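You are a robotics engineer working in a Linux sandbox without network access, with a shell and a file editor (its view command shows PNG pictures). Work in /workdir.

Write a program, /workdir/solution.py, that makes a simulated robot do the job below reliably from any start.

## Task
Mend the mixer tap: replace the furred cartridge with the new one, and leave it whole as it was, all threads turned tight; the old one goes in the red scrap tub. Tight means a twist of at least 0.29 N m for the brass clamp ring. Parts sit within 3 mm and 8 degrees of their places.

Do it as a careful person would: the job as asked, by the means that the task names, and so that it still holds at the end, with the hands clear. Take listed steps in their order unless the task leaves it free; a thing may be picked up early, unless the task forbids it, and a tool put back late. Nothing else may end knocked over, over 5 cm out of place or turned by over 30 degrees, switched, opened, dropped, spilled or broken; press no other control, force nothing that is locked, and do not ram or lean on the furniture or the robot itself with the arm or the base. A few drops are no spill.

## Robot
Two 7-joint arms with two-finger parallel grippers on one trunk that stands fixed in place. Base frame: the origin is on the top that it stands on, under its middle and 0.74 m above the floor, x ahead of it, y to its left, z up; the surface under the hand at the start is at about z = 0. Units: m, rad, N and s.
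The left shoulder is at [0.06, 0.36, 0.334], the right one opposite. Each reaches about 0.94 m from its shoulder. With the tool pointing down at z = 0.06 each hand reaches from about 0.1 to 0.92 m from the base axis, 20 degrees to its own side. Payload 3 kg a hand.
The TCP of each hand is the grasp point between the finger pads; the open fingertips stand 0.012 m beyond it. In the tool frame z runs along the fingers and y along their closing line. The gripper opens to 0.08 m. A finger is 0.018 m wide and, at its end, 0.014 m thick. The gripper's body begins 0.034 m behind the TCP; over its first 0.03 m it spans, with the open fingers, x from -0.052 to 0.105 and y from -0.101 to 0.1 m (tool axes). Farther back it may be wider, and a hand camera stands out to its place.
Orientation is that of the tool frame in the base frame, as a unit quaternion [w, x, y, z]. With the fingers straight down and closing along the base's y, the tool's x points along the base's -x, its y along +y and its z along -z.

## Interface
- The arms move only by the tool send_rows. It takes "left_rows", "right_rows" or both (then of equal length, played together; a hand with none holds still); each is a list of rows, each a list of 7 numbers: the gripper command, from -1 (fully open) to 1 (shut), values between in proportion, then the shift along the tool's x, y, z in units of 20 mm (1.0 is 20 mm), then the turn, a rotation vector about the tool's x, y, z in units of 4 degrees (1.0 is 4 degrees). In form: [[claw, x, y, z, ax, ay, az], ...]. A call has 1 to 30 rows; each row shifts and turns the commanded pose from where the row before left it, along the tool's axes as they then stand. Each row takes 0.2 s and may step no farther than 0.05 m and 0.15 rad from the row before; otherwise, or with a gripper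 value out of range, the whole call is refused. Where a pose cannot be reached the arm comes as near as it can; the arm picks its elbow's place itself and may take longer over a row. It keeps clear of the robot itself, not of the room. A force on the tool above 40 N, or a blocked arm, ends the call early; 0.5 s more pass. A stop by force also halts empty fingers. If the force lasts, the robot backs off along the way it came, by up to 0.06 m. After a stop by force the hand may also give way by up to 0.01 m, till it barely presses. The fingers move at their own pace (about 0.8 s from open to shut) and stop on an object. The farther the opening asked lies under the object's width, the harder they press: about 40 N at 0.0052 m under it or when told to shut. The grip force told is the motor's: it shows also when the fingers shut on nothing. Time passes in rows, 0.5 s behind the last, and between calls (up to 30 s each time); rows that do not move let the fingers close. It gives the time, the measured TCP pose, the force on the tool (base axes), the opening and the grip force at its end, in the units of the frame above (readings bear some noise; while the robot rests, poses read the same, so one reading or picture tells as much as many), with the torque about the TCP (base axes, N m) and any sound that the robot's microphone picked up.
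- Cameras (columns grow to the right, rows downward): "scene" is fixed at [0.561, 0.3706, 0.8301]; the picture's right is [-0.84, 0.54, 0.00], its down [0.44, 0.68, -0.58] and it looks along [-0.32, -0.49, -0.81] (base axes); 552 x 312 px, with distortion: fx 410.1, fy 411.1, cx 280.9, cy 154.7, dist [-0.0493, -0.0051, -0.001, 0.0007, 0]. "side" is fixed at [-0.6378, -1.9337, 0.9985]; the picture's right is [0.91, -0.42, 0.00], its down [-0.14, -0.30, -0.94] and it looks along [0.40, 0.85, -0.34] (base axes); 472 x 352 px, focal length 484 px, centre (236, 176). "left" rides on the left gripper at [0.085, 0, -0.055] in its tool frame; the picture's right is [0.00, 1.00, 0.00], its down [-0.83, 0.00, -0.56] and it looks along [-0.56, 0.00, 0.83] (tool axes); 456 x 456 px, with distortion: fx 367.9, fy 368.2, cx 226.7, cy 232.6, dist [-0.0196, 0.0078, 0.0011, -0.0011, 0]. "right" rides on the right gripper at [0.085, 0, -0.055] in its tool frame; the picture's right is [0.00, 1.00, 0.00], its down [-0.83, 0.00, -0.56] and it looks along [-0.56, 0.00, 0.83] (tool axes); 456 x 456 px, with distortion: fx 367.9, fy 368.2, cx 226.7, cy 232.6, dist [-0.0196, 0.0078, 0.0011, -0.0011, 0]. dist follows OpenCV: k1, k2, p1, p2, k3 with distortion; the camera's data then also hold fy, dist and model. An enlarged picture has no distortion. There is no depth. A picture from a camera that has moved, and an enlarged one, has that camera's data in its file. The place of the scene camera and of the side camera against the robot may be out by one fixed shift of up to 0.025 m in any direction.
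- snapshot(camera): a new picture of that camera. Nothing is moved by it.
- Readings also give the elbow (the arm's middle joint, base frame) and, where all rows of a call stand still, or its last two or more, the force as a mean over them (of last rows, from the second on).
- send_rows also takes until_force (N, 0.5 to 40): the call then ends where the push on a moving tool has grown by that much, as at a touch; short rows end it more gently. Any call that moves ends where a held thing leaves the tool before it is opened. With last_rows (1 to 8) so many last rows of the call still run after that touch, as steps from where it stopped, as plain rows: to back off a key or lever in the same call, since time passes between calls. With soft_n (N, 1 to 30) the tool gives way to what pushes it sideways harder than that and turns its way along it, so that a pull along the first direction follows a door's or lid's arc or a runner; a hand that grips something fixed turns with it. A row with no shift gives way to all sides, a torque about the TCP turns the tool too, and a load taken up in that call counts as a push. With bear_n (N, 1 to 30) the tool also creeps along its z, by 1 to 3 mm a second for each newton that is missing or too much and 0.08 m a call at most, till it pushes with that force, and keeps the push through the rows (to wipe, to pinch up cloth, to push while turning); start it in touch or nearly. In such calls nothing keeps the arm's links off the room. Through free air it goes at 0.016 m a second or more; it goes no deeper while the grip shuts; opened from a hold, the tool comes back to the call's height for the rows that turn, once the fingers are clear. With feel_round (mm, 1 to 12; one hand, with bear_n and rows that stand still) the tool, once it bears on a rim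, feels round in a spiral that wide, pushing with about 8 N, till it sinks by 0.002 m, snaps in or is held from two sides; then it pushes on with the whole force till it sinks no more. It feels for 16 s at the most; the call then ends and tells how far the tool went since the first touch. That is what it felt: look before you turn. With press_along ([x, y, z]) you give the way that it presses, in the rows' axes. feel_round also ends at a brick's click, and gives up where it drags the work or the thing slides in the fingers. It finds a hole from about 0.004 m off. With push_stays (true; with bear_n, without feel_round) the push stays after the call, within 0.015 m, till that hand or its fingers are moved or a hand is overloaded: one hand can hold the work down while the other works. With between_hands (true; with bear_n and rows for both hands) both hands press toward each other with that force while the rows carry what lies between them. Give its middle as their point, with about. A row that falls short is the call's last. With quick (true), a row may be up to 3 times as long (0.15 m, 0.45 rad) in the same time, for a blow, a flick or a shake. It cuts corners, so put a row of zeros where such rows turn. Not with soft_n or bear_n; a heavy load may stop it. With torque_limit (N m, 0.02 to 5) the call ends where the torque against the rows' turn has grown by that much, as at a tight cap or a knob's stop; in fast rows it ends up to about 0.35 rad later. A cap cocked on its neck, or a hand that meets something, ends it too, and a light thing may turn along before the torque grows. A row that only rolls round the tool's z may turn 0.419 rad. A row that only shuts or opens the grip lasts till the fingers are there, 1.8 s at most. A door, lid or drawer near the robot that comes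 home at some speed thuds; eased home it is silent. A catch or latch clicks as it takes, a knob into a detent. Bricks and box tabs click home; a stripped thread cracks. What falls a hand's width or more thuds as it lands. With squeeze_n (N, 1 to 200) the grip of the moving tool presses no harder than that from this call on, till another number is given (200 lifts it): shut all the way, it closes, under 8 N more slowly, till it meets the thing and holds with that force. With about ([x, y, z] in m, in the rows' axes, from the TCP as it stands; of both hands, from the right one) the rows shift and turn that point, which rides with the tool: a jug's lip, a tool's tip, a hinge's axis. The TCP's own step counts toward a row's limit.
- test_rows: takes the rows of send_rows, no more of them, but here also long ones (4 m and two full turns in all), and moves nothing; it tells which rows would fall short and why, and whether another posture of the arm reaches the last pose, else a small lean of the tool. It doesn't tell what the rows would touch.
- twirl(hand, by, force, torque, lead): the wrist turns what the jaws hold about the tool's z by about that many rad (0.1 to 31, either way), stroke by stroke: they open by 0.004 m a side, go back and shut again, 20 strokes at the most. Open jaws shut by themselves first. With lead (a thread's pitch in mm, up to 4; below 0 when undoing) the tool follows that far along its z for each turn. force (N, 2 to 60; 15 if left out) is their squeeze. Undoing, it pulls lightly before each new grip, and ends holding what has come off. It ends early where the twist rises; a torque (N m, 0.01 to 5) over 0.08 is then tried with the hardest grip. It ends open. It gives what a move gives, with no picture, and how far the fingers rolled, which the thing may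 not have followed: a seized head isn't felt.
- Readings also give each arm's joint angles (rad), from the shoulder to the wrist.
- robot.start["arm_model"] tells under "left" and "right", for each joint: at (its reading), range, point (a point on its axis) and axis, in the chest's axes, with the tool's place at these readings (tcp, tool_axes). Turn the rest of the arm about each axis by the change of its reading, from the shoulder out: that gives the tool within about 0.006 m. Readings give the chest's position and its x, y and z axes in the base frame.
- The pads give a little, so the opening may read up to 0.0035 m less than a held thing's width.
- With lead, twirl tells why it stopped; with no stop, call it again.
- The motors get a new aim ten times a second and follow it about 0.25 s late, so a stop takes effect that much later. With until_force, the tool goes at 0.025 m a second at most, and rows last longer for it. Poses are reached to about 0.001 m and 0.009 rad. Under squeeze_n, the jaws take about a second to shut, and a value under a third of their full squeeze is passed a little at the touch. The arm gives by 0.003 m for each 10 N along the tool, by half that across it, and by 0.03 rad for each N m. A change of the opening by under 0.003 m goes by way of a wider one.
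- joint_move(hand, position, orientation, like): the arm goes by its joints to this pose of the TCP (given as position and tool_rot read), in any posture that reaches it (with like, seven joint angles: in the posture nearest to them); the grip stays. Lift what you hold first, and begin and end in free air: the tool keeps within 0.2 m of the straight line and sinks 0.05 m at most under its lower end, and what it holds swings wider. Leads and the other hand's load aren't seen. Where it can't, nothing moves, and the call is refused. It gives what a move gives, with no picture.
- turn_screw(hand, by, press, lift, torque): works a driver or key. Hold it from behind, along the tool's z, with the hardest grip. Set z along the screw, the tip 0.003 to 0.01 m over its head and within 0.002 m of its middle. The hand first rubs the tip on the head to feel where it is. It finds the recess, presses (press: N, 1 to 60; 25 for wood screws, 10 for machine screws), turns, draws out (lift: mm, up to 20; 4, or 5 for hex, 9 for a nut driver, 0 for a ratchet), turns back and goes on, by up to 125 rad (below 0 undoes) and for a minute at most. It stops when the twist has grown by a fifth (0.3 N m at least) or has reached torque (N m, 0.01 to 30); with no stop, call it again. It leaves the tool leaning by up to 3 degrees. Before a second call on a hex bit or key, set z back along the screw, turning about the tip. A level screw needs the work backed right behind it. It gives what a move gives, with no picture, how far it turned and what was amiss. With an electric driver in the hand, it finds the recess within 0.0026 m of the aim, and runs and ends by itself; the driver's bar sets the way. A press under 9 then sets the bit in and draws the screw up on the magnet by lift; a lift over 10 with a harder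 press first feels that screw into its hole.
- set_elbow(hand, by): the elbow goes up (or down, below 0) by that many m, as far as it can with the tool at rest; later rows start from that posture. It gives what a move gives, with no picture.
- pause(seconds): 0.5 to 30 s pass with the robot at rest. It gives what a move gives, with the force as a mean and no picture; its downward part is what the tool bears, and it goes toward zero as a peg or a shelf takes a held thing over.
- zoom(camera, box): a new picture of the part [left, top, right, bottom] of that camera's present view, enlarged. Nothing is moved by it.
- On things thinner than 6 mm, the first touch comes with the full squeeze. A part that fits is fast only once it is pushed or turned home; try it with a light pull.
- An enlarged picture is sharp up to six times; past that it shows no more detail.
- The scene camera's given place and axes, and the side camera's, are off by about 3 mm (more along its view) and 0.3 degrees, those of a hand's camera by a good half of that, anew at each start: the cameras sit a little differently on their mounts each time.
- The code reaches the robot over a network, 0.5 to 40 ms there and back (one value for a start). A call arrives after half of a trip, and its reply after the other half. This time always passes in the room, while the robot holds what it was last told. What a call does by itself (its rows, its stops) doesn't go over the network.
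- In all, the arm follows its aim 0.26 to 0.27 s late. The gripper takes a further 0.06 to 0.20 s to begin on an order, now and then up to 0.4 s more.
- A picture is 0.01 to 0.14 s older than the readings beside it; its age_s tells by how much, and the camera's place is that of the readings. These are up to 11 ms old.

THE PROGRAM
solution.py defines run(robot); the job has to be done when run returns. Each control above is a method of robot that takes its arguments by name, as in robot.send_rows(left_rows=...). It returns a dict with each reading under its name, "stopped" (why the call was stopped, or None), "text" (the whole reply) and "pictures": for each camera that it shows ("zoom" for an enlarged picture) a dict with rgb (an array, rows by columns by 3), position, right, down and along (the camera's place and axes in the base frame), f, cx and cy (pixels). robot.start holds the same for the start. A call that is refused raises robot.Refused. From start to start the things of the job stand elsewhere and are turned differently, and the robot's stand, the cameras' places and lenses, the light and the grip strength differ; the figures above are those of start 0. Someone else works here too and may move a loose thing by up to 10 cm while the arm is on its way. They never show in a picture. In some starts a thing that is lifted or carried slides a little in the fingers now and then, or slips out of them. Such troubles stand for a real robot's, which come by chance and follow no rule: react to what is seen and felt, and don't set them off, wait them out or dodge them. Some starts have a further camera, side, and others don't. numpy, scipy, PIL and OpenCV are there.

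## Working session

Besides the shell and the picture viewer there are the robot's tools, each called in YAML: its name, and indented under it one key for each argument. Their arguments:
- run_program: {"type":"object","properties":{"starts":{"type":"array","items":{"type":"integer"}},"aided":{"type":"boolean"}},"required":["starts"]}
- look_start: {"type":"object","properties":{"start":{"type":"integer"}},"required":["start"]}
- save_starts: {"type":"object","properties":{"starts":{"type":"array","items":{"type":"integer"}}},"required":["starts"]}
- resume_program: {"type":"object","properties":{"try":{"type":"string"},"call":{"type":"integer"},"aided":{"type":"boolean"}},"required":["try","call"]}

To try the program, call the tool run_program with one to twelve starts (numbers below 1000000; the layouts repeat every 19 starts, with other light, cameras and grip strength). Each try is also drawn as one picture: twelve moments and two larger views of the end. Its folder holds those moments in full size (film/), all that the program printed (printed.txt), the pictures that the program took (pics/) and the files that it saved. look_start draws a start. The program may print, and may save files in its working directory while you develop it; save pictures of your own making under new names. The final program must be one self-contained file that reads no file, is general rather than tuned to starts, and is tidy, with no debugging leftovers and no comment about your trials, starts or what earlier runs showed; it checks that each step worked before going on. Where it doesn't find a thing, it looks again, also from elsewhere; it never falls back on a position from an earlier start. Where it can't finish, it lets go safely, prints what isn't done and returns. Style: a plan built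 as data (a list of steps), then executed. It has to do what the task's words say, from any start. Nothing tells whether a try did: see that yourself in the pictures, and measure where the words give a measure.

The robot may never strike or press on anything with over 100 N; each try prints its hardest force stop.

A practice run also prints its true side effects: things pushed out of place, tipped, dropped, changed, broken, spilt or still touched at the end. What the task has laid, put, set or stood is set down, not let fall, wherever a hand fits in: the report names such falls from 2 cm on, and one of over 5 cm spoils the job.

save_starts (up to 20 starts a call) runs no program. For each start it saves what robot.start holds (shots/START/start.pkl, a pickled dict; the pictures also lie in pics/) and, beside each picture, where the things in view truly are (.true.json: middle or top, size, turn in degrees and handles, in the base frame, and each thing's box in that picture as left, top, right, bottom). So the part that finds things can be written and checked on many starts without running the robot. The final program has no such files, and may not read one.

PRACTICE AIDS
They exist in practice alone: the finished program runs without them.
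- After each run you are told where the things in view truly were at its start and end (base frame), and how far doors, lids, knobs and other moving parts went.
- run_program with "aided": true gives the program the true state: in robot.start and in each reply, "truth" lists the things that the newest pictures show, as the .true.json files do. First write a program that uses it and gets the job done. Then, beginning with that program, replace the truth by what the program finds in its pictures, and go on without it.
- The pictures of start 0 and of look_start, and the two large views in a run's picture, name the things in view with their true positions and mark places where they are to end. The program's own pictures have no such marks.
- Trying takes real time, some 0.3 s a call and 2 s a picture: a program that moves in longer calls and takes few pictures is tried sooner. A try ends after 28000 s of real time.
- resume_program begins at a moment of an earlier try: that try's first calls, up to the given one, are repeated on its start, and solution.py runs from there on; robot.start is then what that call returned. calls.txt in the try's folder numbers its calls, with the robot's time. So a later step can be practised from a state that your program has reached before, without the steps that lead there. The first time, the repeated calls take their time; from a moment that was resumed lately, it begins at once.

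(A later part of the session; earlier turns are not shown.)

```bash
cd /workdir; ls; cat mk.sh; wc -l src/*; cat src/00_head.py src/10_arm.py
```

```text
__pycache__
dev
mk.sh
pics
runs
shots
solution.py
src
src_022
src_029
src_031
src_034
src_038
start0
#!/bin/bash
cd /workdir; cat src/*.py > solution.py; for f in "$@"; do cat dev/$f.py >> solution.py; done; python3 -m py_compile solution.py && wc -l solution.py
    25 src/00_head.py
   222 src/10_arm.py
    92 src/20_view.py
   136 src/30_tap.py
   436 src/40_parts.py
   162 src/50_room.py
   270 src/60_hand.py
   684 src/70_job.py
    48 src/90_plan.py
  2075 total
"""Replaces the cartridge of a mixer tap with one arm, guided by that hand's camera and by touch.

A pose is the array [x, y, z, yaw, pitch, roll] (m and degrees; all angles zero: fingers straight down,
the camera on the side of the base's -x). Yaw is never wrapped, so that the wrist turns the right way round.
"""
import re
from contextlib import suppress
from dataclasses import dataclass
from functools import cache, cached_property, partial
from itertools import islice, permutations, product

import cv2
import numpy as np
from scipy import ndimage
from scipy.optimize import least_squares
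from scipy.spatial.transform import Rotation


class Trouble(Exception):
    """A step did not work out, but may be tried again."""


class NoWay(Trouble):
    """None of the poses asked for is both clear and in reach."""


# ---------------------------------------------------------------- geometry

DOWN = np.diag([-1.0, 1.0, -1.0])
UP = np.array([0.0, 0.0, 1.0])
CAMERA_AT = np.array([0.085, 0.0, -0.056])


def pose_at(xy, z, yaw, pitch=0.0, roll=0.0):
    return np.array([xy[0], xy[1], z, yaw, pitch, roll], float)


def changed(pose, **new):
    pose = np.array(pose, float)
    for name, value in new.items():
        pose[("x", "y", "z", "yaw", "pitch", "roll").index(name)] = value
    return pose


def axes(pose):
    return Rotation.from_euler("ZYX", pose[3:], degrees=True).as_matrix() @ DOWN


def drawn_back(pose, distance):
    return np.r_[pose[:3] - distance * axes(pose)[:, 2], pose[3:]]


def heading(degrees):
    return np.array([np.cos(np.radians(degrees)), np.sin(np.radians(degrees))])


def bearing(vector):
    return float(np.degrees(np.arctan2(vector[1], vector[0])))


def wrap(degrees, near=0.0, period=360.0):
    return near + (degrees - near + period / 2) % period - period / 2


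def turn_z(degrees):
    return Rotation.from_euler("z", degrees, degrees=True).as_matrix()


def norm(vector):
    return float(np.linalg.norm(vector))


def subdivide(path, step, turn):
    """The poses along a path, no more than step (m) and turn (degrees) apart."""
    poses = [path[0]]
    for a, b in zip(path, path[1:]):
        count = int(np.ceil(max(norm(b[:3] - a[:3]) / step, norm(b[3:] - a[3:]) / turn) - 1e-9))
        poses += [a + (b - a) * (i + 1) / count for i in range(count)]
    return poses


# ---------------------------------------------------------------- the arm

class Arm:
    """One arm: its readings, its moves and its kinematics."""

    def __init__(self, robot, side):
        self.robot, self.side = robot, side
        self.outward = 1.0 if side == "left" else -1.0
        self.reply = robot.start
        self.claw = -1.0
        self.snapped = False
        model, chest = robot.start["arm_model"][side], np.array(robot.start["chest position"])
        self.zero = np.array(model["at"])
        self.low, self.high = np.array(model["range"]).T
        self.points = np.array(model["point"]) + chest
        self.lines = np.array(model["axis"]) / np.linalg.norm(model["axis"], axis=1, keepdims=True)
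        self.tip = np.array(model["tcp"]) + chest
        self.tip_axes = Rotation.from_matrix(np.array(model["tool_axes"]).T).as_matrix()
        self.shoulder = self.points[0]
        self.aim = np.zeros(6)
        self.aim = self.pose

    def read(self, name):
        return self.reply[f"{self.side}_{name}"]

    @property
    def pose(self):
        w, x, y, z = self.read("tool_rot")
        angles = (Rotation.from_quat([x, y, z, w]) * Rotation.from_matrix(DOWN)).as_euler("ZYX", degrees=True)
        angles[0] = wrap(angles[0], self.aim[3])
        return np.r_[self.read("position"), angles]

    @property
    def gap(self):
        return self.read("finger_gap")

    @property
    def force(self):
        return np.array(self.reply.get(f"{self.side}_mean force", self.read("ft_force")))

    @property
    def stopped(self):
        return self.reply["stopped"] or ""

    def note(self, reply):
        """Keeps a reply, and whether the last that was heard of a catch was its taking or its letting go."""
        self.reply = reply
        for sound in re.findall("snap|pop", str(reply.get("heard"))):
            self.snapped = sound == "snap"

    def rows(self, poses):
        rows = []
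        for a, b in zip(poses, poses[1:]):
            shift = axes(a).T @ (b[:3] - a[:3]) / 0.02
            turn = Rotation.from_matrix(axes(a).T @ axes(b)).as_rotvec(degrees=True) / 4
            rows.append([float(v) for v in (self.claw, *shift, *turn)])
        return rows

    def send(self, rows, **options):
        self.note(self.robot.send_rows(**{f"{self.side}_rows": rows}, **options))

    def move(self, *path, step=0.035, turn=7.5, **options):
        """Goes along the path. Tells whether it came to its end."""
        poses = subdivide([self.aim, *path], step, turn)
        for first in range(0, len(poses) - 1, 30):
            leg = poses[first:first + 31]
            self.send(self.rows(leg), **options)
            self.aim = leg[-1]
            miss = self.pose - self.aim
            if self.stopped or "out of reach" in self.reply["text"] or norm(miss[:3]) > 0.012 or norm(miss[3:]) > 5:
                self.aim = self.pose
                return False
            if "soft_n" in options or "bear_n" in options:
                self.aim = self.pose
        return True

    def settle(self, goal, within=0.0008):
        """Goes to a pose nearby, and corrects it by its reading."""
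        self.move(goal, step=0.01)
        for _ in range(4):
            miss = goal - self.pose
            if norm(miss[:2]) < within and abs(miss[2]) < 0.001 and norm(miss[3:]) < 0.8:
                break
            self.aim = goal - 0.8 * miss
            self.move(goal)
        self.aim = goal.copy()

    def hold_still(self, rows=2, **options):
        self.send([[self.claw, 0, 0, 0, 0, 0, 0]] * rows, **options)

    def fingers(self, gap, squeeze=200):
        self.claw = float(np.clip(1 - gap / 0.04, -1, 1))
        self.send([[self.claw, 0, 0, 0, 0, 0, 0]], squeeze_n=squeeze)

    def rehearse(self, path):
        """Tries a path without moving. Gives the last pose that is in reach and the robot's objection, if any."""
        step = 0.025
        while len(poses := subdivide([self.aim, *path], step, max(5.0, 100 * step))) > 31:
            step *= 1.1
        if len(poses) < 2:
            return self.aim, ""
        text = self.robot.test_rows(**{f"{self.side}_rows": self.rows(poses)})["text"]
        short = re.search(r"fall short: row (\d+)", text)
        return (poses[int(short.group(1)) - 1], text) if short else (poses[-1], "")

    def forward(self, joints):
        """The TCP, the tool's axes, and a point and a direction of each joint's axis."""
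        turn, shift, points, lines = np.eye(3), np.zeros(3), [], []
        steps = Rotation.from_rotvec(self.lines * (joints - self.zero)[:, None]).as_matrix()
        for point, line, step in zip(self.points, self.lines, steps):
            points.append(turn @ point + shift)
            lines.append(turn @ line)
            shift = shift + turn @ (point - step @ point)
            turn = turn @ step
        return turn @ self.tip + shift, turn @ self.tip_axes, np.array(points), np.array(lines)

    def posture(self, pose, swing):
        """Joint angles for a pose, with the elbow swung outward by about that many degrees; None if there are none."""
        reach = bearing(pose[:2] - self.shoulder[:2])
        guess = np.radians([-self.outward * reach - 80, swing, 95, 130, 0, 60, self.outward * (pose[3] - reach)])
        wanted = axes(pose)

        def miss(joints):
            tip, tool, points, _ = self.forward(joints)
            line = (points[4] - points[0]) / norm(points[4] - points[0])
            beside = np.cross(UP, line) * self.outward
            elbow = points[3] - points[0]
            swung = np.arctan2(elbow @ beside, elbow @ np.cross(line, beside) * self.outward)
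            return np.r_[tip - pose[:3], 0.3 * Rotation.from_matrix(wanted @ tool.T).as_rotvec(),
                         0.003 * (swung - np.radians(swing))]

        low, high = self.low + 0.03, self.high - 0.03
        fit = least_squares(miss, np.clip(guess, low + 0.01, high - 0.01), bounds=(low, high), max_nfev=60)
        return fit.x if norm(fit.fun[:6]) < 0.002 else None

    def jump(self, pose, joints):
        """Goes by the joints to a pose, in the posture nearest to the given one. Tells whether it did."""
        x, y, z, w = Rotation.from_matrix(axes(pose)).as_quat()
        try:
            self.note(self.robot.joint_move(hand=self.side, position=[float(v) for v in pose[:3]],
                                            orientation=[float(v) for v in (w, x, y, z)],
                                            like=[float(v) for v in joints]))
        except self.robot.Refused:
            return False
        self.aim = pose.copy()
        if self.stopped:
            self.aim = self.pose
        return not self.stopped

    def park(self, azimuth=63.0):
        """Turns the whole arm away to its own side, with the upper arm upright."""
        joints = np.radians([-azimuth, -3, 0, 123, 0, 60, 0])
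        tip = self.forward(joints)[0]
        return self.jump(pose_at(tip, max(tip[2], 0.34), azimuth * self.outward), joints)

    def stretch(self, pose):
        """How far from the shoulder the wrist is at a pose, as seen from above."""
        return norm((drawn_back(pose, 0.21)[:3] - self.shoulder)[:2])

    def natural_yaw(self, xy):
        return bearing(np.asarray(xy)[:2] - self.shoulder[:2])

    def yaw_near(self, yaw, xy):
        """The same yaw, written as the turn that the wrist can make at that place."""
        return wrap(yaw, self.natural_yaw(xy) - 80 * self.outward)
```

```bash
cd /workdir; cat src/20_view.py src/30_tap.py
```

```text
# ---------------------------------------------------------------- pictures

class View:
    """A picture with its camera's geometry. The mount is the camera's small shift (m) and turn (rad) on the hand."""

    def __init__(self, picture, mount=np.zeros(6)):
        self.picture = picture
        self.rgb = np.asarray(picture["rgb"], np.float32)
        self.focal = np.array([picture["f"], picture.get("fy") or picture["f"]])
        self.middle = np.array([picture["cx"], picture["cy"]]) - 0.5
        self.lens = np.zeros(5) if picture.get("dist") is None else np.array(picture["dist"], float)
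        self.size = np.array(self.rgb.shape[1::-1])
        self.remount(mount)

    def remount(self, mount):
        given = np.column_stack([self.picture[name] for name in ("right", "down", "along")])
        self.eye = np.array(self.picture["position"]) + given @ mount[:3]
        self.axes = given @ Rotation.from_rotvec(mount[3:]).as_matrix()

    def project(self, points):
        local = (np.asarray(points) - self.eye) @ self.axes
        x, y = np.moveaxis(np.clip(local[..., :2] / np.maximum(local[..., 2:], 1e-3), -2, 2), -1, 0)
        k1, k2, p1, p2, k3 = self.lens
        r2 = x * x + y * y
        swell = 1 + r2 * (k1 + r2 * (k2 + r2 * k3))
        bent = np.stack([x * swell + 2 * p1 * x * y + p2 * (r2 + 2 * x * x),
                         y * swell + 2 * p2 * x * y + p1 * (r2 + 2 * y * y)], axis=-1)
        return self.middle + self.focal * bent

    def on_level(self, pixels, z):
        """The points at height z that are seen at these pixels."""
        flat = (np.reshape(pixels, (-1, 1, 2)) - self.middle) / self.focal
        flat = cv2.undistortPoints(flat, np.eye(3), self.lens).reshape(-1, 2)
        rays = np.c_[flat, np.ones(len(flat))] @ self.axes.T
        return self.eye + rays * ((z - self.eye[2]) / np.minimum(rays[:, 2], -1e-3))[:, None]

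    def shows(self, points, border=2):
        pixels = self.project(points)
        return np.all((pixels >= border) & (pixels <= self.size - 1 - border), axis=-1)

    def colours(self, points, image=None):
        return sample(self.rgb if image is None else image, self.project(points))

    def box_round(self, point, radius):
        """The square of the picture that holds a ball, for an enlargement."""
        half = np.clip(self.focal[0] * radius / max((point - self.eye) @ self.axes[:, 2], 0.02), 38, min(self.size) / 2)
        centre = np.clip(self.project(point), half, self.size - half)
        return [int(round(v)) for v in (*(centre - half), *(centre + half))]


def sample(image, pixels, border=cv2.BORDER_REPLICATE):
    """The image's values at fractional pixels, for an array of pixels of any shape."""
    flat = np.asarray(pixels, np.float32).reshape(-1, 2)
    padded = np.resize(flat, (-(-len(flat) // 512), 512, 2))
    values = cv2.remap(image, padded, None, cv2.INTER_LINEAR, borderMode=border)
    return values.reshape(-1, *image.shape[2:])[:len(flat)].reshape(*np.shape(pixels)[:-1], *image.shape[2:])


def patch(centre, half, step):
    """A level square of points round a centre."""
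    offsets = np.arange(-round(half / step), round(half / step) + 1) * step
    return np.asarray(centre) + np.stack(np.broadcast_arrays(offsets[:, None], offsets[None, :], 0.0), axis=-1)


def log_rgb(rgb):
    return np.moveaxis(np.log(np.maximum(rgb, 0) + 8), -1, 0)


def brightness(rgb):
    return log_rgb(rgb).mean(axis=0)


def redness(rgb):
    red, green, blue = log_rgb(rgb)
    return red - np.maximum(green, blue)


def blueness(rgb):
    red, green, blue = log_rgb(rgb)
    return blue - (red + green) / 2


def yellowness(rgb):
    red, green, blue = log_rgb(rgb)
    return np.minimum(red, green) - blue


def tint(rgb):
    red, green, blue = log_rgb(rgb)
    return np.stack([red - green, blue - green], axis=-1)


# ---------------------------------------------------------------- finding the tap and the tub

SCREWS = np.array([[x, y, 0.017] for x in (-0.044, 0.044) for y in (-0.064, 0.064)])
DOTS = np.array([[-0.004, -0.005, 0.1653], [-0.004, 0.005, 0.1653]])
PLATE = np.array([0.12, 0.16, 0.012])
TUB = np.array([0.13, 0.1, 0.04])
TUB_FLOOR = 0.004


def placed(points, spot):
    """Points of a thing in the base frame, for the thing's spot [x, y, z, yaw]."""
    return np.asarray(points) @ turn_z(spot[3]).T + spot[:3]


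def blob(image, radius):
    """How much each place stands out from its surroundings, for a blob of that radius (pixels)."""
    image = image.astype(np.float32)
    return cv2.GaussianBlur(image, (0, 0), 0.55 * radius) - cv2.GaussianBlur(image, (0, 0), 1.6 * radius)


def peaks(score, least, spacing, count):
    found = np.argwhere((score == ndimage.maximum_filter(score, spacing)) & (score > least))
    return found[np.argsort(-score[tuple(found.T)])[:count]]


def find_plates(view):
    """The likely spots of the tap's dark plate with its bright screws, up to a half turn, as (score, spot)."""
    step = 0.0015
    grid = patch(view.on_level(view.middle, SCREWS[0, 2])[0], 0.5, step)
    light = brightness(view.colours(grid)).astype(np.float32)
    usual = np.median(light[view.shows(grid)])
    darkness = usual - cv2.medianBlur(np.uint8(light * 40), 15) / 40
    heads = grid[tuple(peaks(blob(light, 0.004 / step) * (darkness > 0.2) * view.shows(grid), 0.1, 7, 60).T)]
    plate = np.array([[x, y, PLATE[2]] for x in np.linspace(-0.052, 0.052, 9) for y in np.linspace(-0.072, 0.072, 11)])
    rim = np.array([[x, y, 0.0] for x in (-0.04, 0, 0.04) for y in (-0.095, 0.095)])
    found = []
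    for first, second in permutations(heads, 2):
        for a, b in ((0, 1), (0, 2), (1, 3), (0, 3), (1, 2)):
            if abs(norm(second - first) - norm(SCREWS[b] - SCREWS[a])) < 0.004:
                yaw = bearing(second - first) - bearing(SCREWS[b] - SCREWS[a])
                spot = np.r_[(first + second) / 2 - turn_z(yaw) @ (SCREWS[a] + SCREWS[b]) / 2, yaw]
                misses = np.linalg.norm(placed(SCREWS, spot)[:, None] - heads, axis=-1).min(axis=1)
                inside = view.colours(placed(plate, spot))
                shade = np.percentile(brightness(inside), 30)
                plain = (abs(brightness(inside) - shade) < 0.17) & (np.linalg.norm(tint(inside), axis=-1) < 0.22)
                edged = np.mean(brightness(view.colours(placed(rim, spot))) > shade + 0.25)
                score = np.sum(misses < 0.004) + 4 * plain.mean() * (shade < usual - 0.25) + 2 * edged
                found.append((score, spot))
    distinct = []
    for score, spot in sorted(found, key=lambda entry: -entry[0]):
        if score > 5 and all(norm(spot[:2] - other[:2]) > 0.01 for _, other in distinct):
            distinct.append((score, spot))
    return distinct[:4]


def centroid(grid, weights):
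    return np.tensordot(weights, grid, 2) / weights.sum()


def find_screw(view, near, reach):
    """The middle of the dark recess in a bright screw head, or None."""
    step = 0.0002
    grid = patch(near, reach + 0.005, step)
    light = brightness(view.colours(grid)).astype(np.float32)
    radius = np.linalg.norm(patch((0, 0, 0), 0.006, step), axis=-1)
    model = np.select([radius < 0.002, radius < 0.005], [0.0, 1.0], 0.3).astype(np.float32)
    match = cv2.matchTemplate(light, model, cv2.TM_CCOEFF_NORMED)
    middle = grid[tuple(np.array(np.unravel_index(match.argmax(), match.shape)) + len(model) // 2)]
    if match.max() < 0.55 or not view.shows(middle, 14):
        return None
    radius = np.linalg.norm(grid - middle, axis=-1)
    level = (light[radius < 0.001].mean() + np.percentile(light[(radius > 0.003) & (radius < 0.004)], 25)) / 2
    weights = np.clip((level - light) / 0.2 + 0.5, 0, 1) * (radius < 0.003)
    return centroid(grid, weights) if weights.sum() > 20 else None


def find_dots(view, near, reach):
    """The red and the blue dot on a lever's hub, or None."""
    step = max(0.0002, reach / 200)
    grid = patch(near, reach + 0.008, step)
    rgb = view.colours(grid)
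    marks = (redness(rgb), blueness(rgb))
    scores = [blob(mark, 0.0026 / step) * view.shows(grid, 6) for mark in marks]
    reds, blues = (map(tuple, peaks(score, 0.07, int(0.004 / step), 8)) for score in scores)
    pairs = [(scores[0][red] * scores[1][blue], red, blue) for red, blue in product(reds, blues)
             if abs(norm(grid[red] - grid[blue]) - norm(DOTS[1] - DOTS[0])) < 0.0016]
    if not pairs:
        return None
    dots = []
    for mark, index in zip(marks, max(pairs)[1:]):
        radius = np.linalg.norm(grid - grid[index], axis=-1)
        inner, outer = np.median(mark[radius < 0.0015]), np.median(mark[(radius > 0.0036) & (radius < 0.005)])
        if inner - outer < 0.12:
            return None
        dots.append(centroid(grid, np.clip((mark - outer) / (inner - outer) * 5 - 1.5, 0, 1) * (radius < 0.004)))
    return np.array(dots)


def tap_marks(view, tap):
    """The screws and dots that a view shows of a roughly known tap, as (point on the tap, pixel)."""
    found = [(screw, find_screw(view, placed(screw, tap), 0.008)) for screw in SCREWS]
    dots = find_dots(view, placed(DOTS.mean(axis=0), tap), 0.016)
    found += [] if dots is None else list(zip(DOTS, dots))
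    return [(point, view.project(seen)) for point, seen in found if seen is not None]


def adjust_tap(views, tap):
    """The tap's spot and the camera's mount that best explain the marks in views from several sides."""
    marks = [(view, point, pixel) for view in views for point, pixel in tap_marks(view, tap)]
    if len(marks) < 8:
        raise Trouble("too few of the tap's screws and dots are in sight")

    def misses(state):
        for view in views:
            view.remount(state[4:])
        seen = [(view.project(placed(point, state[:4])) - pixel) / (0.001 * view.focal) for view, point, pixel in marks]
        return np.r_[np.ravel(seen), 2 * state[2] / 0.001, 2 * state[4:] / (0.0015, 0.0015, 0.002, 0.003, 0.003, 0.003)]

    fit = least_squares(misses, np.r_[tap, np.zeros(6)], loss="soft_l1", f_scale=2.0, x_scale="jac")
    if np.median(abs(fit.fun)) > 1.5:
        raise Trouble("the views of the tap disagree")
    return fit.x[:4], fit.x[4:]


def find_tub(view):
    """The spot of the red tub (its yaw is that of the long side), or None."""
    red = ndimage.binary_opening(redness(cv2.GaussianBlur(view.rgb, (0, 0), 1.0)) > 0.25, iterations=2)
    labels, count = ndimage.label(red)
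    for label in range(1, count + 1):
        corners = view.on_level(np.argwhere(labels == label)[:, ::-1], 0.8 * TUB[2])
        middle, sides, angle = cv2.minAreaRect(np.float32(corners[:, :2] * 1000))
        if np.all(abs(np.sort(sides)[::-1] / 1000 - TUB[:2]) < 0.018):
            return np.array([middle[0] / 1000, middle[1] / 1000, 0.0, angle + 90 * (sides[1] > sides[0])])
    return None
```

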